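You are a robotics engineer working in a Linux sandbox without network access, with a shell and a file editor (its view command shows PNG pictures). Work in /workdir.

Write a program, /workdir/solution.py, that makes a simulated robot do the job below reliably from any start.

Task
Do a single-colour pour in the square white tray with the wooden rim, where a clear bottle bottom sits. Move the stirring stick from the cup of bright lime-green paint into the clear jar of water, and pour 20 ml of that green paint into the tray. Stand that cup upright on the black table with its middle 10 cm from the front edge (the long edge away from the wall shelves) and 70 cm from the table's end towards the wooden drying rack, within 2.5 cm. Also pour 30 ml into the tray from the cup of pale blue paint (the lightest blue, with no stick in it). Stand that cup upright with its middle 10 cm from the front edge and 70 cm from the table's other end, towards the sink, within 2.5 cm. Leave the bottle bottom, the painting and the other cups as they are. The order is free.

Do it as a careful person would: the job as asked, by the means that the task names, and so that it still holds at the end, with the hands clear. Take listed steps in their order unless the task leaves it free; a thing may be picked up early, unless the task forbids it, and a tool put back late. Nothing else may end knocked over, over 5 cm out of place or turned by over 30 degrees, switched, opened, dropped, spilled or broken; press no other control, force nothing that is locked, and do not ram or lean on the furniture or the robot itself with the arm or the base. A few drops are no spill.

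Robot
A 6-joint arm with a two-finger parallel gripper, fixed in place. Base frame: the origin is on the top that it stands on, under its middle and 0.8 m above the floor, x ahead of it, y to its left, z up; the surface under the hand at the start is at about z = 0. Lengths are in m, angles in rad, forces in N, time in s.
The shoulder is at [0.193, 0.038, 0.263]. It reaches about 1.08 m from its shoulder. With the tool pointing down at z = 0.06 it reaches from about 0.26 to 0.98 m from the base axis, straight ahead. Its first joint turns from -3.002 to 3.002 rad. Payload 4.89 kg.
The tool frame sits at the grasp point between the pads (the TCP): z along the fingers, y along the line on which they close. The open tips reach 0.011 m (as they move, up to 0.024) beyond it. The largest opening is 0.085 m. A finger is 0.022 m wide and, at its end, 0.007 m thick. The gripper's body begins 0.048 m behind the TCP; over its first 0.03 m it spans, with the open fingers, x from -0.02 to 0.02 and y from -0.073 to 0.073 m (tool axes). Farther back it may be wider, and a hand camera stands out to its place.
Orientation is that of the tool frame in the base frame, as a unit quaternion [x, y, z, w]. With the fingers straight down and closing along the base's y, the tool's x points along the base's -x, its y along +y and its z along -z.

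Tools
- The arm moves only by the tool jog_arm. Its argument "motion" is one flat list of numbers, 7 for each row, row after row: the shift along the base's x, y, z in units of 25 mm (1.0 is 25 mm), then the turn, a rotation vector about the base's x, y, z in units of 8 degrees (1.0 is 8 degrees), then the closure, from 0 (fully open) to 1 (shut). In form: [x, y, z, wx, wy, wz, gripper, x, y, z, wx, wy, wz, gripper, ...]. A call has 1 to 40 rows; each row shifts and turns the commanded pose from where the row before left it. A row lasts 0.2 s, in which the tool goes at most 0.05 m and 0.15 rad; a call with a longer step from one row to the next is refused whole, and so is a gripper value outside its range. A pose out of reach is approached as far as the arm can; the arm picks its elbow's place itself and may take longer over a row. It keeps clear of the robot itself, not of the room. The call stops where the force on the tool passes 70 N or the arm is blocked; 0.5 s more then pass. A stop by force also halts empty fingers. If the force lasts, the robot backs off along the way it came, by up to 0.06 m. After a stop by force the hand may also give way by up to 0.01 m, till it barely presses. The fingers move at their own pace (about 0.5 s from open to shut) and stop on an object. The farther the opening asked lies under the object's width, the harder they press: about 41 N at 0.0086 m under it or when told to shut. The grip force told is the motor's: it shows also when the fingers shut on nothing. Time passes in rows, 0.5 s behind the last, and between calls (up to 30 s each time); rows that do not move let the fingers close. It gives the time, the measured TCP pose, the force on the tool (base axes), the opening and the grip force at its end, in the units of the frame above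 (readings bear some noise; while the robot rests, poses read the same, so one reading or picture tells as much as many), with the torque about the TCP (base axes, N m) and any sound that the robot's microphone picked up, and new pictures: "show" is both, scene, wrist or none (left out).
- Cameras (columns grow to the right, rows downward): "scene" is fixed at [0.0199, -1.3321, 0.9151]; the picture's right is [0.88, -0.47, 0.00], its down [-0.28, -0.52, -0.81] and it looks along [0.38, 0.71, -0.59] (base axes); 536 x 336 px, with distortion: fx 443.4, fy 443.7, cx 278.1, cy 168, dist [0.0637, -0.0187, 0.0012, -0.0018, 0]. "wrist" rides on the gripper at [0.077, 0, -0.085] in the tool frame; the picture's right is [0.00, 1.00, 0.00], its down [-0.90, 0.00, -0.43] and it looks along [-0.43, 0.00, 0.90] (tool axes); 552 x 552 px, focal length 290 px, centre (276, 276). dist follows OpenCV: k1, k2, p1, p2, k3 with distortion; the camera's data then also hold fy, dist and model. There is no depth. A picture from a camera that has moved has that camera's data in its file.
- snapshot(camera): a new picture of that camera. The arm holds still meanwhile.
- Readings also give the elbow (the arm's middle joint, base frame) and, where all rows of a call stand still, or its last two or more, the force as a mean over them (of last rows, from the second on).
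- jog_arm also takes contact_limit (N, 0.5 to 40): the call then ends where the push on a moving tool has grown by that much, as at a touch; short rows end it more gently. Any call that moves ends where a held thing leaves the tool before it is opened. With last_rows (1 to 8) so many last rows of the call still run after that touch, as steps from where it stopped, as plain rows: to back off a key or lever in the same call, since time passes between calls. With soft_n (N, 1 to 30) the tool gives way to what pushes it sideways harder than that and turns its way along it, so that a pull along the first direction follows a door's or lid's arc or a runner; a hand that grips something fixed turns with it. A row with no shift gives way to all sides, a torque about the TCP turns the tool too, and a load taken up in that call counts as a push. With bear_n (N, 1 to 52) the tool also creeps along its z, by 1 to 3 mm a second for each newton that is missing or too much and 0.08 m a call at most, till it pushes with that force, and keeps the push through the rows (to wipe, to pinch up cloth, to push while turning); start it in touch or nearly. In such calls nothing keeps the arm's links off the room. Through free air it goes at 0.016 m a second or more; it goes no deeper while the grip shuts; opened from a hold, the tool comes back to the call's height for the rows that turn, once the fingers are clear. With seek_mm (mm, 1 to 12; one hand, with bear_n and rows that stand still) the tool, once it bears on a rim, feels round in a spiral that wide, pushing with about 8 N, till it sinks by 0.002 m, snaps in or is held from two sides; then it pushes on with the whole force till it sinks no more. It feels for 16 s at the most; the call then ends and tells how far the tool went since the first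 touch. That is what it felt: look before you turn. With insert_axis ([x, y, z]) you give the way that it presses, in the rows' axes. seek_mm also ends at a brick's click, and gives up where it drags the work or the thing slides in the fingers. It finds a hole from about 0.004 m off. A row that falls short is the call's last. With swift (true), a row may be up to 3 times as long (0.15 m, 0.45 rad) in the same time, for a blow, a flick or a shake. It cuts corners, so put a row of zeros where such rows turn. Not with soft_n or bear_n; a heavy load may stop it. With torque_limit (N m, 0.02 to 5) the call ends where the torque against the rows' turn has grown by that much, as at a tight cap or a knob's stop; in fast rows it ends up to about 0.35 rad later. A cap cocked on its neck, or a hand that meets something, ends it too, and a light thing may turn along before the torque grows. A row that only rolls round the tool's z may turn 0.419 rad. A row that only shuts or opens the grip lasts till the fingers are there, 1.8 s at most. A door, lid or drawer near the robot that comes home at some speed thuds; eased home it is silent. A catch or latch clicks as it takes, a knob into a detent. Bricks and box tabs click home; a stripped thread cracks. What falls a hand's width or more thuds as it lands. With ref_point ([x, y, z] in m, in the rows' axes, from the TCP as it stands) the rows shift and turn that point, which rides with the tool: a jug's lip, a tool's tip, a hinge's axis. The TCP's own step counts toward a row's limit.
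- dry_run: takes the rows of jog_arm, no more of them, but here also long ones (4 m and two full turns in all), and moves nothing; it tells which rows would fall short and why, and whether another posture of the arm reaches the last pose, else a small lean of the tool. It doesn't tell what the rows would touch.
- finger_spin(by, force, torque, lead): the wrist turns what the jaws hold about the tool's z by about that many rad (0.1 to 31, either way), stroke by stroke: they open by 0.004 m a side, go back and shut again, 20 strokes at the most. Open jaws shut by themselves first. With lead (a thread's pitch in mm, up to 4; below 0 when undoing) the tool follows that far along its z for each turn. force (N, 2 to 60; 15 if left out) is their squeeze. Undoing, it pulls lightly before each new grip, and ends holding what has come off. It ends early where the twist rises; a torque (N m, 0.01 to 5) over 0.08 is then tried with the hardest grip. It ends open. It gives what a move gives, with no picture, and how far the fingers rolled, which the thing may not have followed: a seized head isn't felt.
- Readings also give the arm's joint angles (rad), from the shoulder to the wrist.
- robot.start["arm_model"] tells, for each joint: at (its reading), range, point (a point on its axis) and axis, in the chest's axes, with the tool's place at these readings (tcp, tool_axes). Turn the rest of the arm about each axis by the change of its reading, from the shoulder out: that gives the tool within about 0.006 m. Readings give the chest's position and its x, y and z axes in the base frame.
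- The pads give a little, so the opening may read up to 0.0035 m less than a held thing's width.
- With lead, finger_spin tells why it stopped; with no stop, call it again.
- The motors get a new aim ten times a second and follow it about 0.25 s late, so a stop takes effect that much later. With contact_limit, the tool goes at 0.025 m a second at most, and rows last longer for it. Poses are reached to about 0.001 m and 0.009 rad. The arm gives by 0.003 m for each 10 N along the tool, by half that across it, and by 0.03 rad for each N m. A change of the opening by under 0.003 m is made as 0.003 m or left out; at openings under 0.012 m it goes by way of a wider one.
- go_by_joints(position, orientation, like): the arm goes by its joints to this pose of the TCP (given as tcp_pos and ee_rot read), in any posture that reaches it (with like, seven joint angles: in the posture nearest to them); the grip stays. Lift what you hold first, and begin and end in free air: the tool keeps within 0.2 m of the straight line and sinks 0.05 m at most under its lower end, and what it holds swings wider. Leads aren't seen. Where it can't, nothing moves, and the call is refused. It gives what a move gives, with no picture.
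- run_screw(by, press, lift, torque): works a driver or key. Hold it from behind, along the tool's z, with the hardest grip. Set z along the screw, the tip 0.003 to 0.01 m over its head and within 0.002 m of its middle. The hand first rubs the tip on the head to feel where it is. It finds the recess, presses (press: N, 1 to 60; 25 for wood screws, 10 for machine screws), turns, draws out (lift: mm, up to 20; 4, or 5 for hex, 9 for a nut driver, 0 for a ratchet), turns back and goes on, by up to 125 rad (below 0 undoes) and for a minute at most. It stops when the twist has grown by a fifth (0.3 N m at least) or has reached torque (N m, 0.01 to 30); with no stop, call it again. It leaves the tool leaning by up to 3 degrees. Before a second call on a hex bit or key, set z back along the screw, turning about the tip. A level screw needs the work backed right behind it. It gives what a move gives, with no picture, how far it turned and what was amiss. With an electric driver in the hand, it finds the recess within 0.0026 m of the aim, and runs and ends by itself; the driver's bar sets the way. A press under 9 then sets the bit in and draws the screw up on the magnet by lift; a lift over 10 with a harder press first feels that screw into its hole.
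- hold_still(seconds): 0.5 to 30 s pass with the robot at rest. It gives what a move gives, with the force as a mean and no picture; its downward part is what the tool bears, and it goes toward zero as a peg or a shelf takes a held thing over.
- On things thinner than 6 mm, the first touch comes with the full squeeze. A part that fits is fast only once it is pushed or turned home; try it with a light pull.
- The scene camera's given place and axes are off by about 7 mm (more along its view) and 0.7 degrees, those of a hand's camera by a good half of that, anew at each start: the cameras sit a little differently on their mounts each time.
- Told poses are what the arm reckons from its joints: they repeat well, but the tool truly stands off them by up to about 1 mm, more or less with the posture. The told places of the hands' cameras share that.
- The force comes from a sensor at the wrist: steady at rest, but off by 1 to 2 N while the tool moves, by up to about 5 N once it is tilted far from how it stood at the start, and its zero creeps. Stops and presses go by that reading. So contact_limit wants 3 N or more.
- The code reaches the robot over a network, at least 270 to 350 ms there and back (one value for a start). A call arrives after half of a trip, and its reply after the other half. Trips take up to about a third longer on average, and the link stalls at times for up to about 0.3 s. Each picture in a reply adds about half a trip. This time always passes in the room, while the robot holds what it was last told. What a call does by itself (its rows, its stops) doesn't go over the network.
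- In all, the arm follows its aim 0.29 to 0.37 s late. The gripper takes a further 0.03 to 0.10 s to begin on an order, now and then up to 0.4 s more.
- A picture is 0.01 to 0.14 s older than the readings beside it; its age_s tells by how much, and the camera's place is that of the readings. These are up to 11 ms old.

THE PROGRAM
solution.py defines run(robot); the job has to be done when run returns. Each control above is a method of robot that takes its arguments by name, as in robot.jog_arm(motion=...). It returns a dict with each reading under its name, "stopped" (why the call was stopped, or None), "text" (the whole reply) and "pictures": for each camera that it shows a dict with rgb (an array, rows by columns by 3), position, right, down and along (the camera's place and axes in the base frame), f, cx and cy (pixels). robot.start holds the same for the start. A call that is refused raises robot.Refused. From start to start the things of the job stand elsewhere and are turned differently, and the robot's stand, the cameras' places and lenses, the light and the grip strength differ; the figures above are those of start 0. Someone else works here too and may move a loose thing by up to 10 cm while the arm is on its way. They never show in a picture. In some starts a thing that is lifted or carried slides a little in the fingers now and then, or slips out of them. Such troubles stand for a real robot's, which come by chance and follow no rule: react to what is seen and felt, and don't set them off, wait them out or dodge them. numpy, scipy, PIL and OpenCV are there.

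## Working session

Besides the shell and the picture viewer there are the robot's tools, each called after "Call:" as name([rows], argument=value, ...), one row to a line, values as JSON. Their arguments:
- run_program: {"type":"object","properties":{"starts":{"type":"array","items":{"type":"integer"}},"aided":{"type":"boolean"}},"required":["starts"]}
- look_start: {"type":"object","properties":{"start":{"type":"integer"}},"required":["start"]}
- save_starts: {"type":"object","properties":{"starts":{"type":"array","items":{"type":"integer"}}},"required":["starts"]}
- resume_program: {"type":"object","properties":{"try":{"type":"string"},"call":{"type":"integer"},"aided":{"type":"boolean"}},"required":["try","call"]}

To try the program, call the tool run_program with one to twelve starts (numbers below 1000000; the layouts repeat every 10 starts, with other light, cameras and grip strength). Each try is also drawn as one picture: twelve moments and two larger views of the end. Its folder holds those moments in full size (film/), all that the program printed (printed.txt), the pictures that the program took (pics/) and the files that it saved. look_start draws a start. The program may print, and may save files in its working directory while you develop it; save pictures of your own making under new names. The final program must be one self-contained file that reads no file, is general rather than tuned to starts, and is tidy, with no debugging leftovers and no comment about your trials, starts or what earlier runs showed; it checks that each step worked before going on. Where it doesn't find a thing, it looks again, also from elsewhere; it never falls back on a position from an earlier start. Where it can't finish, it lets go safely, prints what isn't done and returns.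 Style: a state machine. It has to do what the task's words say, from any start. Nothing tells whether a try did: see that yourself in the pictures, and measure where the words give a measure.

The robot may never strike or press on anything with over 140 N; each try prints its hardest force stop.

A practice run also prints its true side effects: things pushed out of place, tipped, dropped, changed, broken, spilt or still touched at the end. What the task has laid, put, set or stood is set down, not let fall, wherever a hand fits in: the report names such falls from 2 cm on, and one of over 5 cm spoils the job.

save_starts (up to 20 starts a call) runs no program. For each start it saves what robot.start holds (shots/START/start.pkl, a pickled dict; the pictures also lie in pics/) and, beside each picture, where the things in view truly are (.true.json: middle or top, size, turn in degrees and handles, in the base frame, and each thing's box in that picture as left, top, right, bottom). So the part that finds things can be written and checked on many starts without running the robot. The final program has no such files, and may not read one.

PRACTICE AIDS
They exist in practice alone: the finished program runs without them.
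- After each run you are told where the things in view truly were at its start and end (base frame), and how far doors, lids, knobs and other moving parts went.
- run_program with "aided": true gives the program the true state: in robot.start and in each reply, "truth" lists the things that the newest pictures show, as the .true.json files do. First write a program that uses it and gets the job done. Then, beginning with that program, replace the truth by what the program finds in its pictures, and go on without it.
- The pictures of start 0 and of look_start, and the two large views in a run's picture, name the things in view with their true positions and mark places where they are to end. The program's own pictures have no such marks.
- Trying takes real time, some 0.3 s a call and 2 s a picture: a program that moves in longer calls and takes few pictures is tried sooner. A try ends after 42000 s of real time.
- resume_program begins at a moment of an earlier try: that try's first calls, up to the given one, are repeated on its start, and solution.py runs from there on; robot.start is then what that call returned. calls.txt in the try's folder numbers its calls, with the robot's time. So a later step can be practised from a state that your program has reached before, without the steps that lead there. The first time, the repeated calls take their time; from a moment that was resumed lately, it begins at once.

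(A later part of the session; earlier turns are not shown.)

```bash
cd /workdir && sed -n 900,1330p solution.py
```

```text
def tint(rgb):
    """A colour without its brightness."""
    logs = np.log(rgb + 25.0)
    return logs - logs.mean(-1, keepdims=True)


def paint_votes(rgb, shown, bare, cup):
    """For each cell of the tray's floor: 1 where the cup's paint lies, down to -0.5 where it surely doesn't."""
    colour = cv2.cvtColor(np.float32([[[cup.hue, cup.saturation, 200]]]), cv2.COLOR_HSV2RGB)[0, 0]
    strength, absorbed = tint(rgb) @ unit(tint(colour)), rgb[..., colour.argmin()]
    cast = np.percentile(strength[bare], 40)
    strength -= max(cast, cast / 2)     # the floor's bright parts lose some of their colour cast
    least = max(0.035, 0.11 * np.linalg.norm(tint(colour)), 0.2 * np.percentile(strength[shown], 98))
    paint = cv2.medianBlur((shown & (strength > least) & (absorbed < 250)).astype(np.uint8), 3)
    enclosed = cv2.morphologyEx(paint, cv2.MORPH_CLOSE, cv2.getStructuringElement(cv2.MORPH_ELLIPSE, (35, 35)), borderValue=0)
    bleached = (strength > 0.01) | (absorbed > 244)
    return np.select([paint > 0, ~shown | (enclosed > 0), bleached], [1.0, -0.02, -0.1], -0.5)


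class Puddle:
    """Paint round a landing point, in the tray's frame.

    It is taken for a disc cut off by the walls and the bottle bottom, which fills in what glare or a wall hides.
    """

    def __init__(self, landing):
        self.landing, self.centre = landing, None

    def area(self, view, tray, cup):
        grid = Grid(np.zeros(3), TRAY_INNER_HALF, 0.00125)
        cells = grid.points + (TRAY_FLOOR + PUDDLE_DEPTH / 2) * UP
        radius, ahead = np.linalg.norm(grid.points, axis=-1), grid.points @ unit(self.landing)
        floor = (radius > BOTTLE_FOOT) & (ahead > -0.04)
        sight = apply(np.linalg.inv(tray.frame), view.place) - cells
        at_rim = cells + sight * (TRAY_HEIGHT - cells[..., 2:]) / sight[..., 2:]
        rgb = view.sample(cv2.GaussianBlur(view.rgb, (0, 0), 0.8), apply(tray.frame, cells))
        shown = (floor & (view.sample(view.open, apply(tray.frame, cells)) > 0.99) & (radius > BOTTLE_FOOT + 0.004)
                 & (np.maximum(np.abs(at_rim), np.abs(cells))[..., :2].max(-1) < TRAY_INNER_HALF - 0.003))
        bare = shown & (ahead < 0.01)
        if bare.sum() < 100:
            raise Trouble("the tray's floor does not show")
        return self._fit_disc(cells[floor], paint_votes(rgb, shown, bare, cup)[floor]) * grid.cell ** 2

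    def _fit_disc(self, cells, votes):
        """The number of cells in the disc with the most votes; its centre moves only for good evidence."""
        best, count, found = 20, 0, None
        for centre in self.landing + np.column_stack(combinations(*[np.arange(-0.021, 0.022, 0.003)] * 2, 0)):
            rings = (np.hypot(*(cells - centre)[:, :2].T) / 0.00025).astype(int)
            score = np.cumsum(np.bincount(rings, votes))
            if self.centre is not None:
                score -= 10000 * flat_distance(centre, self.centre)
            if score.max() > best:
                best, count, found = score.max(), np.sum(rings <= score.argmax()), centre
        if best > 800:
            self.centre = found
        return count


def cloth_edges(view):
    """Points where the black cloth meets something lighter: place, outward direction and blur in m."""
    smooth = cv2.GaussianBlur(view.brightness, (0, 0), 1.0)
    gx, gy = cv2.Sobel(smooth, cv2.CV_32F, 1, 0) / 8, cv2.Sobel(smooth, cv2.CV_32F, 0, 1) / 8
    slope = np.hypot(gx, gy)
    rows, columns = np.nonzero((slope > 0.04) & (view.open > 0))
    pixels = np.column_stack([columns, rows]).astype(np.float32)
    normal = unit(np.column_stack([gx[rows, columns], gy[rows, columns]])).astype(np.float32)

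    def beside(image, distance):
        spots = np.clip(pixels + distance * normal, 0, np.array(image.shape[::-1]) - 1.001)
        return map_coordinates(image, spots.T[::-1], order=1)

    before, here, after = (beside(slope, d) for d in (-1, 0, 1))
    dark, light = beside(smooth, -4), np.minimum(beside(smooth, 4), beside(smooth, 8))
    good = (here > before) & (here >= after) & (dark < np.log(110)) & (light - dark > 0.2)
    pixels = (pixels + normal * (0.5 * (before - after) / (before - 2 * here + after - 1e-9))[:, None])[good]
    normal = normal[good]
    points = view.on_level(pixels, 0)
    tangent = unit(view.on_level(pixels + normal[:, ::-1] * [1, -1], 0) - points)
    across = view.on_level(pixels + normal, 0) - points
    across -= tangent * np.sum(across * tangent, 1, keepdims=True)
    near = np.linalg.norm(points - view.place, axis=1) < 1.8
    return points[near], azimuth(across[near]), np.linalg.norm(across[near], axis=1)


class Outline:
    """The cloth's edges in some views, in which the table's four sides are sought."""

    BIN = 0.004

    def __init__(self, views):
        self.points, self.outward, self.blur = (np.concatenate(part) for part in zip(*map(cloth_edges, views)))

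    def _facing(self, angle):
        return np.abs(wrap(self.outward - angle)) < 9 * DEG

    def opposite_sides(self, angle, apart, inside, within=True):
        """The best pair of edges about this far apart round some points: votes and their two offsets."""
        bins = np.arange(-2.2, 2.2, self.BIN)
        offsets = self.points @ heading(angle)
        high, low = (gaussian_filter1d(np.histogram(offsets[self._facing(side) & within], bins)[0] * 1.0, 1)
                     for side in (angle, angle + np.pi))
        middles, held = bins[:-1] + self.BIN / 2, np.array(inside) @ heading(angle)
        low[(middles > held.min() - 0.05) | (middles + apart < held.max() + 0.05)] = -1e9
        span, play = round(apart / self.BIN), round(0.03 / self.BIN)
        votes = np.sqrt(np.maximum(low[:-span], 0)) + np.sqrt(maximum_filter(high, 2 * play + 1)[span:])
        i = np.where(low[:-span] < 0, -1, votes).argmax()
        j = i + span - play + high[i + span - play:i + span + play + 1].argmax()
        return (low[i], high[j]), (middles[i], middles[j])

    def fit_side(self, angle, offset, may_turn, within=True):
        """Refines one side, given by its outward angle and offset: these two and its number of points."""
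        for band in (0.012, 0.006):
            near = (self._facing(angle) & within
                    & (np.abs(self.points @ heading(angle) - offset) < band + self.blur))
            if near.sum() < 25:
                break
            fit = least_squares(
                lambda x: (self.points[near] @ heading(angle + may_turn * x[0]) - x[1]) / (self.blur[near] + 0.001),
                [0, offset], loss="cauchy", f_scale=0.5)
            angle, offset = angle + may_turn * fit.x[0], fit.x[1]
        return angle, offset, int(near.sum())

    def front_edge(self, tray, inside):
        """The long side on whose half the tray lies: its outward angle and its offset, or None."""
        def strength(angle):
            return np.sqrt(np.maximum(self.opposite_sides(angle, TABLE_WIDTH, inside)[0], 0)).sum()

        angle = max(np.arange(0, 180, 0.5) * DEG, key=strength)
        low, high = self.opposite_sides(angle, TABLE_WIDTH, inside)[1]
        if tray.place @ heading(angle) < (low + high) / 2:
            angle, high = angle + np.pi, -low
        angle, offset, count = self.fit_side(angle, high, may_turn=True)
        return (angle, offset) if count >= 150 else None

    def table(self, front, inside):
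        """The table behind this front edge, or None. Facing the wall, the rack is left and the sink right."""
        angle, offset = front
        depth = offset - self.points @ heading(angle)
        within = (depth > 0) & (depth < TABLE_WIDTH)
        to_sink = angle + np.pi / 2
        low, high = self.opposite_sides(to_sink, TABLE_LENGTH, inside, within)[1]
        _, rack_end, rack_count = self.fit_side(to_sink + np.pi, -low, False, within)
        _, sink_end, sink_count = self.fit_side(to_sink, high, False, within)
        if min(rack_count, sink_count) < 25:
            return None
        return Table(offset * heading(angle) - rack_end * heading(to_sink), heading(to_sink), rack_end + sink_end)


# ---------------------------------------------------------------- what is known of the scene

class Scene:
    """The things on the table, and the looks by which they are found and followed."""

    def __init__(self, arm):
        self.arm, self.lens = arm, Lens()
        self.cups, self.jar, self.tray, self.table = [], None, None, None
        self.overviews = []

    def room(self, without=None):
        if self.table is None:
            return Room(self.arm.kinematics, [(0, 0, 3, 0.18)])
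        cylinders = [(*self.tray.place[:2], BOTTLE_RADIUS, BOTTLE_TOP)]
        if self.jar is not None and without is not self.jar:
            cylinders.append((*self.jar[:2], JAR_RADIUS + 0.004, STICK_LENGTH + 0.006))
        for cup in self.cups:
            if cup is without:
                continue
            known = cup.stick or cup.bare
            cylinders.append((*cup.place[:2], *((RIM_OUTER, CUP_HEIGHT) if known else (0.05, STICK_LENGTH))))
            if cup.stick:
                cylinders.append((*cup.stick.top[:2], 0.008, cup.stick.top[2] + 0.002))
        return Room(self.arm.kinematics, cylinders, self.table)

    def snap(self):
        return View(self.arm.robot.snapshot(camera="wrist")["pictures"]["wrist"], self.lens, self.arm.gap)

    def look(self, place, target, roll_from=None, load=()):
        """A view from this place, or None if the camera can't get there; load is what the fingers hold, as spheres."""
        room, tool = self.room(), np.array([*hand_spheres(self.arm.gap), *load])
        pose = self.arm.viewpoint(place, target, room, tool, roll_from)
        path = pose is not None and self.arm.route(pose, room, tool)
        if not path:
            return None
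        self.arm.follow(path)
        return self.snap()

    def look_round(self, point, count, height=0.27, first=0, load=()):
        """Views of a point from several sides."""
        sides, views = np.roll([75, -75, 180, 120, -120, 150, -150, 0], -first) * DEG, []
        for distance in (height / 3, height / 1.5, height / 1.1):
            for side in sides:
                if len(views) < count:
                    place = at_height(point, height) + distance * heading(azimuth(point) + side)
                    views += filter(None, [self.look(place, at_height(point, CUP_HEIGHT), load=load)])
        if not views:
            raise Trouble("the camera can't get near")
        return views

    # The survey.

    def survey(self):
        """Finds the tray, the table's sides and the cups, with more and more views till all have shown."""
        camera = self.arm.robot.start["pictures"]["scene"]
        centre = azimuth(camera["position"] - camera["along"] * camera["position"][2] / camera["along"][2])
        middle, reach = 0.6 * heading(centre), 0.75
        for fan in ((28, 0, -28), (-56, 14, 56), (84, -14, -84)):
            for side in np.array(fan) * DEG:
                out, height, ahead = (0.42, 0.62, 0.58) if abs(side) > 20 * DEG else (0.62, 0.58, 0.8)
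                self.overviews += filter(None, [self.look(out * heading(centre + side) + height * UP,
                                                          ahead * heading(centre + 0.8 * side),
                                                          np.clip(1.5 * side, -0.7, 0.7))])
            self._settle_lens(self.overviews, middle, reach)
            self.tray = find_tray(self.overviews, middle, reach)
            front = self.tray and Outline(self.overviews).front_edge(self.tray, self._on_table())
            if front:
                break
        else:
            raise Trouble("the tray or the table's front edge was not found")
        for attempt in range(3):
            self._look_at_ends(front, attempt)
            self._settle_lens(self.overviews, middle, reach)
            if self.measure_table():
                self.cups = [cup for cup in self.cups if self.in_work_area(cup.place)]
                return
        raise Trouble("the table's ends were not found")

    def _on_table(self):
        return [np.zeros(3), self.tray.place]

    def _settle_lens(self, views, middle, reach):
        cups = find_cups(views, middle, reach)
        if cups:
            calibrate(self.lens, views, [cup.place for cup in cups])
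        self.cups = find_cups(views, middle, reach)

    def _look_at_ends(self, front, attempt):
        """Looks both ways along the table, with the camera over the stretch that is known to be table."""
        angle, offset = front
        line = (offset - (0.5, 0.35, 0.42)[attempt] * TABLE_WIDTH) * heading(angle)
        towards_tray = heading(angle + np.pi / 2) * np.sign(self.tray.place @ heading(angle + np.pi / 2))
        stations = [place for along in np.arange(0.1, 0.8, 0.05)
                    if 0.38 < np.linalg.norm(place := line + along * towards_tray) < 0.75]
        for way, places in ((-1, stations), (1, stations[::-1])):
            for place in places:
                view = self.look(place + (0.6 + 0.05 * attempt) * UP, place + way * (0.45 + 0.3 * attempt) * towards_tray)
                if view:
                    self.overviews.append(view)
                    break

    def measure_table(self):
        outline = Outline(self.overviews)
        front = outline.front_edge(self.tray, self._on_table())
        table = front and outline.table(front, self._on_table())
        self.table = table or self.table
        return bool(table)

    def in_work_area(self, place):
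        along = (place - self.table.corner) @ self.table.along
        return 0 < self.table.depth(place) < Room.BACK_STRIP and 0 < along < self.table.length

    def sweep(self, attempt, load=()):
        """Views from half height over the whole work area, for things that the survey has missed."""
        views = []
        for along in np.arange(0.2, self.table.length - 0.1, 0.3):
            target = self.table.point(along, 0.35)
            if 0.3 < np.linalg.norm(target) < 1.15:
                side = azimuth(target) + np.pi + (0.7, -0.7, 0)[attempt % 3]
                views += filter(None, [self.look(target + 0.15 * heading(side) + 0.48 * UP, target, load=load)])
        self.note_cups(views, self.table.point(self.table.length / 2, 0.35), self.table.length / 2)
        return views

    # Single things.

    def note_cups(self, views, middle, half):
        """Brings the list of cups up to date with these views; returns those that they show."""
        found = [cup for cup in find_cups(views, middle, half) if self.in_work_area(cup.place)
                 and (self.jar is None or flat_distance(cup.place, self.jar) > 0.04)]
        missing = [known for known in self.cups
                   if all(flat_distance(known.place, cup.place) > 0.03 for cup in found)]
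        seen = []
        for cup in found:
            same = ([known for known in self.cups if flat_distance(known.place, cup.place) <= 0.03]
                    or sorted((known for known in missing if colour_distance(known, cup) < 1
                               and flat_distance(known.place, cup.place) < 0.25),
                              key=lambda known: colour_distance(known, cup)))
            if same:
                known = same[0]
                missing = [other for other in missing if other is not known]
                known.place, known.hue, known.saturation = cup.place, cup.hue, cup.saturation
            else:
                known = cup
                self.cups.append(cup)
            known.stick = stick_in_cup(views, known.place)
            seen.append(known)
        return seen

    def inspect(self, cup):
        """Finds a cup anew from close by, wherever it has been moved; returns the views."""
        for attempt in range(4):
            aim, close = cup.place, attempt % 2 == 0
            views = self.look_round(aim, 2, 0.27 if close else 0.42, first=attempt)
            if cup in self.note_cups(views, aim, 0.15 if close else 0.3) and close:
                if flat_distance(aim, cup.place) > 0.04:
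                    views = self.look_round(cup.place, 2)
                    self.note_cups(views, cup.place, 0.15)
                cup.bare = cup.stick is None
                return views
        self.cups.remove(cup)
        raise Trouble("a cup is no longer where it stood")

    def find_cup(self, choose):
        """The cup that this rule picks from all cups, once a close look has borne the choice out."""
        for attempt in range(4):
            cup = choose(self.cups)
            if cup is None:
                self.sweep(attempt)
                continue
            views = self.inspect(cup)
            if choose(self.cups) is cup:
                return cup, views
        raise Trouble("the cup was not found")

    def jar_near(self, views, place, least=0.45):
        jars = find_jars(views, place, 0.14, [cup for cup in self.cups if flat_distance(cup.place, place) > 0.03])
        return jars[0][1] if jars and jars[0][0] > least else None

    def find_jar(self, load=()):
        """Looks closely at the likeliest places till one holds the jar; returns the views."""
        middle, views = self.table.point(self.table.length / 2, 0.35), self.overviews
        places = [] if self.jar is None else [self.jar]
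        for attempt in range(3):
            places += [place for _, place in find_jars(views, middle, self.table.length / 2, slack=0.004)
                       if self.in_work_area(place) and 0.25 < np.linalg.norm(place) < 1.15][:3]
            for place in places:
                close = self.look_round(place, 2, 0.38 if len(load) else 0.27, attempt, load)
                jar = self.jar_near(close, place)
                if jar is not None:
                    self.jar = jar
                    self.cups = [cup for cup in self.cups if flat_distance(cup.place, jar) > 0.05]
                    return close
            places, views = [], self.sweep(attempt, load)
        raise Trouble("the jar was not found")


def colour_distance(a, b):
    return np.hypot((a.hue - b.hue) / 15, (a.saturation - b.saturation) / 0.2)


def lime_green(cups):
    return max((cup for cup in cups if 75 < cup.hue < 135 and cup.saturation > 0.5),
               key=lambda cup: cup.saturation, default=None)


def pale_blue(cups):
    return min((cup for cup in cups if 183 < cup.hue < 228 and 0.2 < cup.saturation < 0.65 and not cup.stick),
               key=lambda cup: cup.saturation, default=None)


# ---------------------------------------------------------------- ways to hold things

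STICK_GAP = 0.025       # the opening with which the stick is approached and let go
STICK_OVERLAP = 0.015   # how much of its bare end the pads cover
GRIP_HEIGHT = 0.059     # of the TCP over a cup's foot
FIRM_GRIP = 11.0        # N on a cup
CARRY_HEIGHT = 0.135    # of what hangs from the hand over the table
POUR_HEIGHT = 0.068     # of the tilted cup's lowest point
LANDING = 0.088         # from the tray's middle to where the paint lands
RAISED = (CARRY_HEIGHT - POUR_HEIGHT) * UP
FIRST_TILT, LAST_TILT = 42 * DEG, 100 * DEG


def stick_frame(stick):
    """A pose at the stick's top, with z along it and y through its flat faces."""
    width = unit(np.cross(UP, stick.down))
    return make_pose(stick.top, np.column_stack([width, np.cross(stick.down, width), stick.down]))


def stick_spheres(grip):
    """The stick in the tool's axes; grip is the tool's pose in the stick's frame."""
    points = apply(np.linalg.inv(grip), np.outer(np.linspace(0.02, STICK_LENGTH - 0.005, 6), UP))
    return np.column_stack([points, np.full(len(points), 0.006)])


def stick_grips():
    """Poses of the tool in the stick's frame that pinch its bare end by the flat faces, the straightest first."""
    for swing in np.array([0, 15, -15, 30, -30]) * DEG:
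        for flip in (0, np.pi):
            axes = turn([0, swing, 0]) @ turn([0, 0, flip])
            back = tip_reach(0) + 0.008 * abs(np.sin(swing))
            yield make_pose(STICK_OVERLAP * UP - back * axes[:, 2], axes)


def jar_paths(jar, grip, room):
    """Clear paths that lower the held stick, leaning a little, till its foot is just over the jar's floor."""
    for side in np.arange(0, 360, 15) * DEG:
        up = leaning(side, 12 * DEG)
        foot = at_height(jar, JAR_FLOOR + 0.006) - 0.02 * heading(side)
        low = stick_frame(Stick(foot + STICK_LENGTH * up, -up)) @ grip
        path = straight(shifted(low, CARRY_HEIGHT * UP), low)
        if room.clearance(path, hand_spheres(STICK_GAP)) > 0.01:
            yield path


class CupHold:
    """A cup between the fingers. Its frame lies under its foot, with x towards the lip that pours."""

    def __init__(self, pitch):
        self.grip = make_pose(GRIP_HEIGHT * UP, tool_axes(0, pitch))

    def cup_pose(self, tool_pose):
        return tool_pose @ np.linalg.inv(self.grip)

    def upright(self, foot, yaw):
        return make_pose(foot, turn(yaw * UP)) @ self.grip

    def tilted(self, landing, yaw, tilt):
        """The tool's pose that has the lip over the landing point."""
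        axes = turn(yaw * UP) @ turn([0, tilt, 0])
        lip = np.array([RIM_MIDDLE, 0, CUP_HEIGHT])
        drop = max(0, (axes @ (lip - [CUP_FOOT, 0, 0]))[2])
        return make_pose(at_height(landing, POUR_HEIGHT + drop) - axes @ lip, axes) @ self.grip

    def outline(self, tool_pose):
        rings = [(RIM_OUTER + 0.003) * circle(24) + CUP_HEIGHT * UP, (CUP_FOOT + 0.003) * circle(24)]
        return apply(self.cup_pose(tool_pose), np.concatenate(rings))

    def spheres(self):
        """The hand and the cup, in the tool's axes."""
        rings = [(radius - 0.008) * circle(10) + z * UP for radius, z in ((0.025, 0.006), (0.03, 0.04), (0.036, 0.074))]
        centres = apply(np.linalg.inv(self.grip), np.concatenate(rings))
```

```bash
cd /workdir && sed -n 1330,1790p solution.py
```

```text
        centres = apply(np.linalg.inv(self.grip), np.concatenate(rings))
        return np.concatenate([hand_spheres(2 * RIM_INNER), np.column_stack([centres, np.full(len(centres), 0.008)])])

    def standing_yaws(self, place, room):
        """Headings with which the open hand can go down round a cup at this place, the freest first."""
        options = []
        for yaw in np.arange(0, 360, 7.5) * DEG:
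            path = straight(self.upright(at_height(place, CARRY_HEIGHT), yaw), self.upright(place, yaw))
            gap = room.clearance(path, hand_spheres(FULL_GAP), floor=0)
            if gap > 0.002:
                options.append((min(gap, 0.02) - 0.001 * abs(abs(wrap(yaw - azimuth(place))) - 50 * DEG), yaw))
        return [yaw for _, yaw in sorted(options, reverse=True)]

    def pour_spots(self, tray, room, taken):
        """Landing points and headings along the tray's diagonals that the arm can pour at, far from those taken."""
        def closeness(landing):
            return -round(min((flat_distance(landing, other) for other in taken), default=0), 1)

        tool = self.spheres()
        for skew in sorted(np.arange(-75, 91, 15) * DEG, key=lambda skew: abs(skew - DEG)):
            for landing in sorted(tray.corners(LANDING), key=closeness):
                if all(flat_distance(landing, other) > 1.8 * LANDING for other in taken):
                    for yaw in azimuth(tray.place - landing) + skew + np.array([0, np.pi]):
                        path = [self.tilted(landing, yaw, tilt) for tilt in np.linspace(0, LAST_TILT, 21)]
                        if room.clearance([shifted(path[0], RAISED), *path], tool) > 0.008:
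                            yield landing, yaw


# ---------------------------------------------------------------- measuring what is poured

@dataclass(frozen=True)
class Manner:
    """How a paint runs from the cup."""
    pace: float         # the rate of tilting that keeps it running slowly
    after_run: float    # what still reaches the tray once the cup swings back
    lag: float          # and for how many seconds its flow adds to that
    least: float        # the least that a new start of the flow brings


THIN = Manner(pace=0.3 * DEG, after_run=0.0, lag=0.5, least=4.5)
THICK = Manner(pace=0.45 * DEG, after_run=1.5, lag=1.0, least=4.0)


class Gauge:
    """Tells how much has been poured from one cup.

    Thin paint drains off the tilting cup's floor and lies flat, so its shoreline in the cup tells the amount.
    Thick paint leaves a film on that floor, but spreads evenly in the tray, so its puddle's area tells it.
    """

    def __init__(self):
        self.manner = None                  # known once the paint runs
        self.films, self.fills = [], []     # read until then
        self.readings = []

    def _watch(self, view, held, puddle):
        """Reads the tilting cup till paint shows in the tray or has plainly left the cup."""
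        self.films.append(film_on_floor(view, held))
        self.fills.append(paint_in_cup(view, held))
        coated = sum(film > 0.3 for film in self.films) >= 3
        drained = (not coated and self.films[-1] < -0.15 and len(self.fills) > 6
                   and max(self.fills[-2:]) < np.median(self.fills) - 5)
        if puddle > 0.0003 or drained:
            self.manner = THICK if coated else THIN

    def read(self, view, held, puddle):
        """The amount poured, from a view of the held cup and the puddle's area."""
        if self.manner is None:
            self._watch(view, held, puddle)
        if self.manner is None:
            return 0.0
        self.readings.append(np.median(self.fills) - paint_in_cup(view, held) if self.manner is THIN
                             else 1e6 * PUDDLE_DEPTH * puddle)
        return float(max(self.readings[-1], np.median(self.readings[-3:])))


# ---------------------------------------------------------------- the state machine

@dataclass(eq=False)
class Chore:
    """A part of the job: what it asks, the state that begins it, and how it stands."""
    wording: str
    first_state: object
    done: bool = False
    troubles: int = 0


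@dataclass(eq=False)
class Portion:
    """One paint: which cup, how much, and where it is to stand."""
    name: str
    choose: object
    volume: float
    gauge: object
    towards_sink: bool
    poured: float = 0.0
    measured_out: bool = False
    puddle: object = None
    cup: object = None


class Job:
    """Each state is a method that does one step, checks it and returns the next state."""

    PATIENCE = 6

    def __init__(self, robot):
        self.arm = Arm(robot)
        self.scene = Scene(self.arm)
        self.surveying = self.chore = Chore("finding the things", self.survey)
        self.moving_stick = Chore("moving the stick into the jar", self.pick_stick)
        portions = (Portion("green", lime_green, GREEN_ML, Gauge(), towards_sink=False),
                    Portion("pale blue", pale_blue, BLUE_ML, Gauge(), towards_sink=True))
        self.portions = {Chore(f"pouring from the {portion.name} cup and standing it in its place", self.pick_cup): portion
                         for portion in portions}
        self.reviewing = Chore("the last look at the result", self.review)
        self.chores = [self.surveying, self.moving_stick, *self.portions, self.reviewing]
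        self.hold = self.stick_grip = None
        self.landing = self.yaw = self.tilt = None      # of the pour that is under way

    @property
    def portion(self):
        return self.portions[self.chore]

    def run(self):
        state = self.choose_chore
        while state:
            try:
                state = state()
            except (Trouble, ValueError, IndexError) as trouble:     # the latter two from fits that found nothing
                print(f"{state.__name__}: {trouble}")
                self.chore.troubles += 1
                state = self.recover if self.chore.troubles < self.PATIENCE + 4 else self.report

    def choose_chore(self):
        for chore in self.chores if self.surveying.done else [self.surveying]:
            if not chore.done and chore.troubles < self.PATIENCE:
                self.chore = chore
                return chore.first_state
        return self.report

    def survey(self):
        self.scene.survey()
        views = self.scene.find_jar() + self.scene.find_cup(lime_green)[1]
        calibrate(self.scene.lens, self.scene.overviews + views, [cup.place for cup in self.scene.cups])
        self.scene.measure_table()
        self.surveying.done = True
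        return self.choose_chore

    # The stick.

    def pick_stick(self):
        arm, scene = self.arm, self.scene
        cup, _ = scene.find_cup(lime_green)
        if cup.stick is None:
            return self.check_stick
        frame, tool = stick_frame(cup.stick), hand_spheres(STICK_GAP)
        for grip in stick_grips():
            pinch = frame @ grip
            near = shifted(pinch, -0.06 * pinch[:3, 2])
            out = shifted(pinch, -0.06 * cup.stick.down)
            lift = straight(pinch, out) + straight(out, shifted(out, (CARRY_HEIGHT - 0.05) * UP))
            if (scene.room(cup).clearance(straight(near, pinch) + lift, tool) > 0.005
                    and next(jar_paths(scene.jar, grip, scene.room(scene.jar)), None)
                    and (path := arm.route(near, scene.room(), hand_spheres(FULL_GAP)))):
                break
        else:
            raise Trouble("the stick can't be reached")
        arm.follow(path)
        self.check_cup_unmoved(cup)
        arm.set_gap(STICK_GAP)
        arm.follow([pinch], step=0.008)
        arm.set_gap(0)
        self.stick_grip = grip
        arm.follow(lift, step=0.012)
        if not self.holds_stick():
            raise Trouble("the fingers have missed the stick")
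        cup.stick, cup.bare = None, True
        return self.put_stick

    def check_cup_unmoved(self, cup):
        fit = fit_rim(self.scene.snap(), cup.place)
        if fit is None or flat_distance(fit[0], cup.place) > 0.005:
            raise Trouble("the cup has been moved")
        cup.place = fit[0]

    def holds_stick(self):
        return self.stick_grip is not None and self.arm.gap > 0.001

    def check_stick_held(self):
        """Looks at the stick in the fingers and notes how it lies there now; returns the view."""
        view, pose = self.scene.snap(), self.arm.pose
        if not self.holds_stick():
            raise Trouble("the stick is not in the fingers")
        frame = pose @ np.linalg.inv(self.stick_grip)
        stick = stick_in_hand(view, frame)
        if stick:
            swing = np.arcsin(stick.down @ frame[:3, 0])
            self.stick_grip = make_pose(np.zeros(3), turn([0, -swing, 0])) @ self.stick_grip
        return view

    def put_stick(self):
        arm, scene = self.arm, self.scene
        for _ in range(4):
            tool = np.concatenate([hand_spheres(0), stick_spheres(self.stick_grip)])
            paths = list(jar_paths(scene.jar, self.stick_grip, scene.room(scene.jar)))
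            paths.sort(key=lambda path: np.abs(arm.kinematics.joints(path[0]) - arm.joints).sum())
            descent, path = next(((descent, path) for descent in paths
                                  if (path := arm.route(descent[0], scene.room(), tool, 0.008))), (None, None))
            if path is None:
                raise Trouble("the jar can't be reached")
            arm.follow(path, step=0.03, step_turn=0.1)
            aimed, grip = scene.jar, self.stick_grip
            jar = scene.jar_near([self.check_stick_held()], aimed, 0.35)
            if jar is None:
                raise Trouble("the jar is not under the stick")
            scene.jar = jar
            feet = [apply(np.linalg.inv(g), STICK_LENGTH * UP) for g in (grip, self.stick_grip)]
            if flat_distance(jar, aimed) < 0.007 and np.linalg.norm(feet[0] - feet[1]) < 0.01:
                break
        else:
            raise Trouble("the stick does not come to hang over the jar")
        arm.follow([shifted(descent[-1], 0.015 * UP)], step=0.012)
        arm.touch(shifted(descent[-1], -0.004 * UP), 3)
        self.open_and_rise()
        return self.check_stick

    def check_stick(self):
        stick = stick_in_jar(self.scene.find_jar(), self.scene.jar)
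        if stick is None:
            raise Trouble("the stick does not show in the jar")
        self.moving_stick.done = True
        return self.choose_chore

    # The cups.

    def goal(self, portion):
        table = self.scene.table
        return table.point(table.length - FROM_END if portion.towards_sink else FROM_END, FROM_FRONT)

    def pour_spots(self, hold):
        portion, tray = self.portion, self.scene.tray
        taken = [apply(tray.frame, other.puddle.landing) for other in self.portions.values()
                 if other is not portion and other.puddle]
        for landing, yaw in hold.pour_spots(tray, self.scene.room(portion.cup), taken):
            if portion.poured < 1 or flat_distance(landing, apply(tray.frame, portion.puddle.landing)) < 0.03:
                yield landing, yaw

    def pick_cup(self):
        arm, scene, portion = self.arm, self.scene, self.portion
        portion.cup = cup = scene.find_cup(portion.choose)[0]
        if cup.stick:
            raise Trouble("there is a stick in the cup")
        room, tool = scene.room(cup), hand_spheres(FULL_GAP)
        for hold in map(CupHold, np.array([50, 45, 55, 40, 60]) * DEG):
            if hold.standing_yaws(self.goal(portion), room) and (portion.measured_out or next(self.pour_spots(hold), None)):
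                yaw, path = next(((yaw, path) for yaw in hold.standing_yaws(cup.place, room) if (path := arm.route(
                    hold.upright(at_height(cup.place, 0.09), yaw), scene.room(), tool))), (None, None))
                if path:
                    break
        else:
            raise Trouble("the cup can't be reached")
        arm.follow(path)
        self.check_cup_unmoved(cup)
        arm.follow([hold.upright(at_height(cup.place, 0.07), yaw), hold.upright(cup.place, yaw)], step=0.012)
        arm.set_gap(2 * RIM_INNER - 0.0055)
        self.tighten()
        self.hold = hold
        self.check_cup_held()
        arm.follow([shifted(arm.aim, CARRY_HEIGHT * UP)], step=0.012)
        self.check_cup_held()
        return self.stand_cup if portion.measured_out else self.find_tray

    def tighten(self):
        """Closes the fingers by small steps till they hold the thin cup firmly."""
        for _ in range(3):
            if self.arm.squeeze < FIRM_GRIP:
                self.arm.set_gap(self.arm.asked_gap - 0.0032)

    def holds_cup(self):
        return self.hold is not None and self.arm.squeeze > 3

    def see_held_cup(self):
        """A view with the held cup masked out, and that cup as it shows there."""
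        view, pose = self.scene.snap(), self.arm.pose
        held = held_cup(view, self.hold.cup_pose(pose))
        if held is None or not self.holds_cup():
            raise Trouble("the cup is not in the fingers as it was taken")
        self.tighten()
        view.hide(self.hold.outline(pose))
        return view, held

    def check_cup_held(self):
        """Looks at the cup in the fingers and notes how it lies there now; returns the view."""
        view, held = self.see_held_cup()
        self.hold.grip = np.linalg.inv(held.pose) @ self.arm.pose
        return view

    def carry(self, goals):
        """Carries the upright cup to the first of these (label, pose) pairs that it can; returns the label."""
        room, tool = self.scene.room(self.portion.cup), self.hold.spheres()
        for label, pose in goals:
            if room.clearance([pose], tool) > 0.008 and (path := self.arm.level_route(self.arm.aim, pose, room, tool)):
                self.arm.follow(path, step=0.03, step_turn=0.1)
                return label
        raise Trouble("there is no way to carry the cup")

    def find_tray(self):
        scene, hold = self.scene, self.hold
        now = azimuth(hold.cup_pose(self.arm.aim)[:3, 0])
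        yaws = sorted(np.arange(0, 360, 15) * DEG, key=lambda yaw: abs(wrap(yaw - now)))
        for distance in (0.25, 0.3, 0.22):
            yaw = self.carry((yaw, hold.upright(at_height(scene.tray.place - distance * heading(yaw), CARRY_HEIGHT + 0.03), yaw))
                             for yaw in yaws)
            tray = find_tray([self.check_cup_held()], scene.tray.place, 0.3)
            if tray:
                tray.yaw = scene.tray.yaw + wrap(4 * (tray.yaw - scene.tray.yaw)) / 4
                scene.tray = tray
                return self.aim_cup
            yaws = [other for other in yaws if abs(wrap(other - yaw)) > 40 * DEG]
        raise Trouble("the tray was not found")

    def aim_cup(self):
        """Carries the cup over a corner of the tray and tilts it as far as is sure to leave the paint inside."""
        hold = self.hold
        self.landing, self.yaw = self.carry((spot, shifted(hold.tilted(*spot, 0), RAISED)) for spot in self.pour_spots(hold))
        self.portion.puddle, self.tilt = Puddle(apply(np.linalg.inv(self.scene.tray.frame), self.landing)), 0.0
        self.check_cup_held()
        self.swing(FIRST_TILT, 0.08)
        if rim_share(self.see_held_cup()[0], self.scene.tray) < 0.8:
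            raise Trouble("the tray is not under the cup")
        return self.pour

    def swing(self, tilt, step_turn):
        self.arm.follow([self.hold.tilted(self.landing, self.yaw, between) for between in np.linspace(self.tilt, tilt, 12)],
                        0.012, step_turn)
        self.tilt = tilt

    def measure(self):
        portion, (view, held) = self.portion, self.see_held_cup()
        return portion.gauge.read(view, held, portion.puddle.area(view, self.scene.tray, portion.cup))

    def pour(self):
        """Tilts the cup on slowly, till what is poured and what will still follow make up the amount."""
        portion, flows, span = self.portion, [0.0], 1.5
        while self.tilt < LAST_TILT:
            manner, left = portion.gauge.manner, portion.volume - portion.poured
            if manner is None:
                pace = (1.5 if self.tilt < 53 * DEG else 0.55) * DEG
            elif (left < manner.after_run + (manner.lag + span / 2) * flows[-1]
                  or (max(flows[-2:]) < 0.2 and left < manner.least - 1)):
                break
            else:
                pace = manner.pace if flows[-1] < 1.6 else 0.0
            clock = self.arm.reading["time"]
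            self.swing(self.tilt + pace * min(span, 2.5), 0.15)
            before, portion.poured = portion.poured, self.measure()
            span = self.arm.reading["time"] - clock
            flows.append(max(0.0, (portion.poured - before) / span))
        return self.check_amount

    def check_amount(self):
        """Swings the cup back, measures once the paint has come to rest, and pours on if too little has run."""
        portion, reached, readings = self.portion, self.tilt, []
        for back in np.array([12, 14, 16, 18]) * DEG:
            self.swing(reached - back, 0.1)
            readings.append(self.measure())
        portion.poured = float(np.median(readings[1:]))
        if portion.volume - portion.poured > (portion.gauge.manner or THICK).least and reached < LAST_TILT:
            self.swing(reached, 0.04)
            return self.pour
        portion.measured_out = True
        self.swing(0, 0.08)
        self.arm.follow([shifted(self.arm.aim, RAISED)], step=0.02)
        return self.stand_cup

    def stand_cup(self):
        """Stands the held cup in its place; after much trouble, back where it was taken from."""
        arm, hold, cup = self.arm, self.hold, self.portion.cup
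        place = self.goal(self.portion) if self.chore.troubles < self.PATIENCE else cup.place
        yaw = self.carry((yaw, hold.upright(at_height(place, CARRY_HEIGHT), yaw))
                         for yaw in hold.standing_yaws(place, self.scene.room(cup)))
        self.check_cup_held()
        arm.follow([hold.upright(at_height(place, 0.01), yaw)], step=0.015)
        touched = arm.touch(hold.upright(at_height(place, -0.01), yaw), 4)
        if not touched:
            raise Trouble("the cup does not meet the table")
        cup.place = place
        self.open_and_rise()
        return self.check_cup

    def check_cup(self):
        portion = self.portion
        fit = fit_rim(self.scene.snap(), portion.cup.place)
        if fit is None:
            self.scene.inspect(portion.cup)
        else:
            portion.cup.place = fit[0]
        if not self.in_place(portion):
            raise Trouble("the cup stands off its place")
        self.chore.done = portion.measured_out
        return self.choose_chore

    def in_place(self, portion):
        return flat_distance(portion.cup.place, self.goal(portion)) < 0.6 * PLACE_TOLERANCE

    # Getting free, and the end.

    def open_and_rise(self):
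        arm = self.arm
        arm.set_gap(STICK_GAP if arm.gap < 0.04 else FULL_GAP)
        self.hold = self.stick_grip = None
        arm.rise(min(TRAVEL_HEIGHT, arm.aim[2, 3] + 0.1))
        arm.set_gap(FULL_GAP)

    def recover(self):
        """Brings the hand up and clear; what it still holds is then taken to its place."""
        arm = self.arm
        if self.chore.troubles > self.PATIENCE + 1 and (self.holds_cup() or self.holds_stick()):
            return self.let_go
        if self.holds_cup():
            cup = self.hold.cup_pose(arm.aim)
            arm.follow([self.hold.upright(at_height(cup[:3, 3], CARRY_HEIGHT), azimuth(cup[:3, 1]) - np.pi / 2)], 0.012, 0.08)
            return self.stand_cup
        if self.holds_stick():
            arm.rise(CARRY_HEIGHT + STICK_LENGTH + 0.03)
            self.scene.find_jar(load=stick_spheres(self.stick_grip))
            return self.put_stick
        self.open_and_rise()
        return self.choose_chore

    def let_go(self):
        """Lowers what is held till it rests on something, and only then opens the fingers."""
        self.arm.touch(make_pose(at_height(self.arm.aim[:3, 3], 0.03), self.arm.aim[:3, :3]), 4)
        self.open_and_rise()
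        return self.choose_chore

    def review(self):
        """Looks once more at the cups that are in their places, since someone may have moved one."""
        for chore, portion in self.portions.items():
            if chore.done:
                self.scene.inspect(portion.cup)
                if not self.in_place(portion):
                    chore.done = False
                    raise Trouble(f"the {portion.name} cup is no longer in its place")
        self.reviewing.done = True
        return self.choose_chore

    def report(self):
        for chore in self.chores:
            if not chore.done:
                print(f"Not done: {chore.wording}.")
        for portion in self.portions.values():
            print(f"Poured about {portion.poured:.0f} of {portion.volume:.0f} ml of the {portion.name} paint.")


def run(robot):
    Job(robot).run()
```

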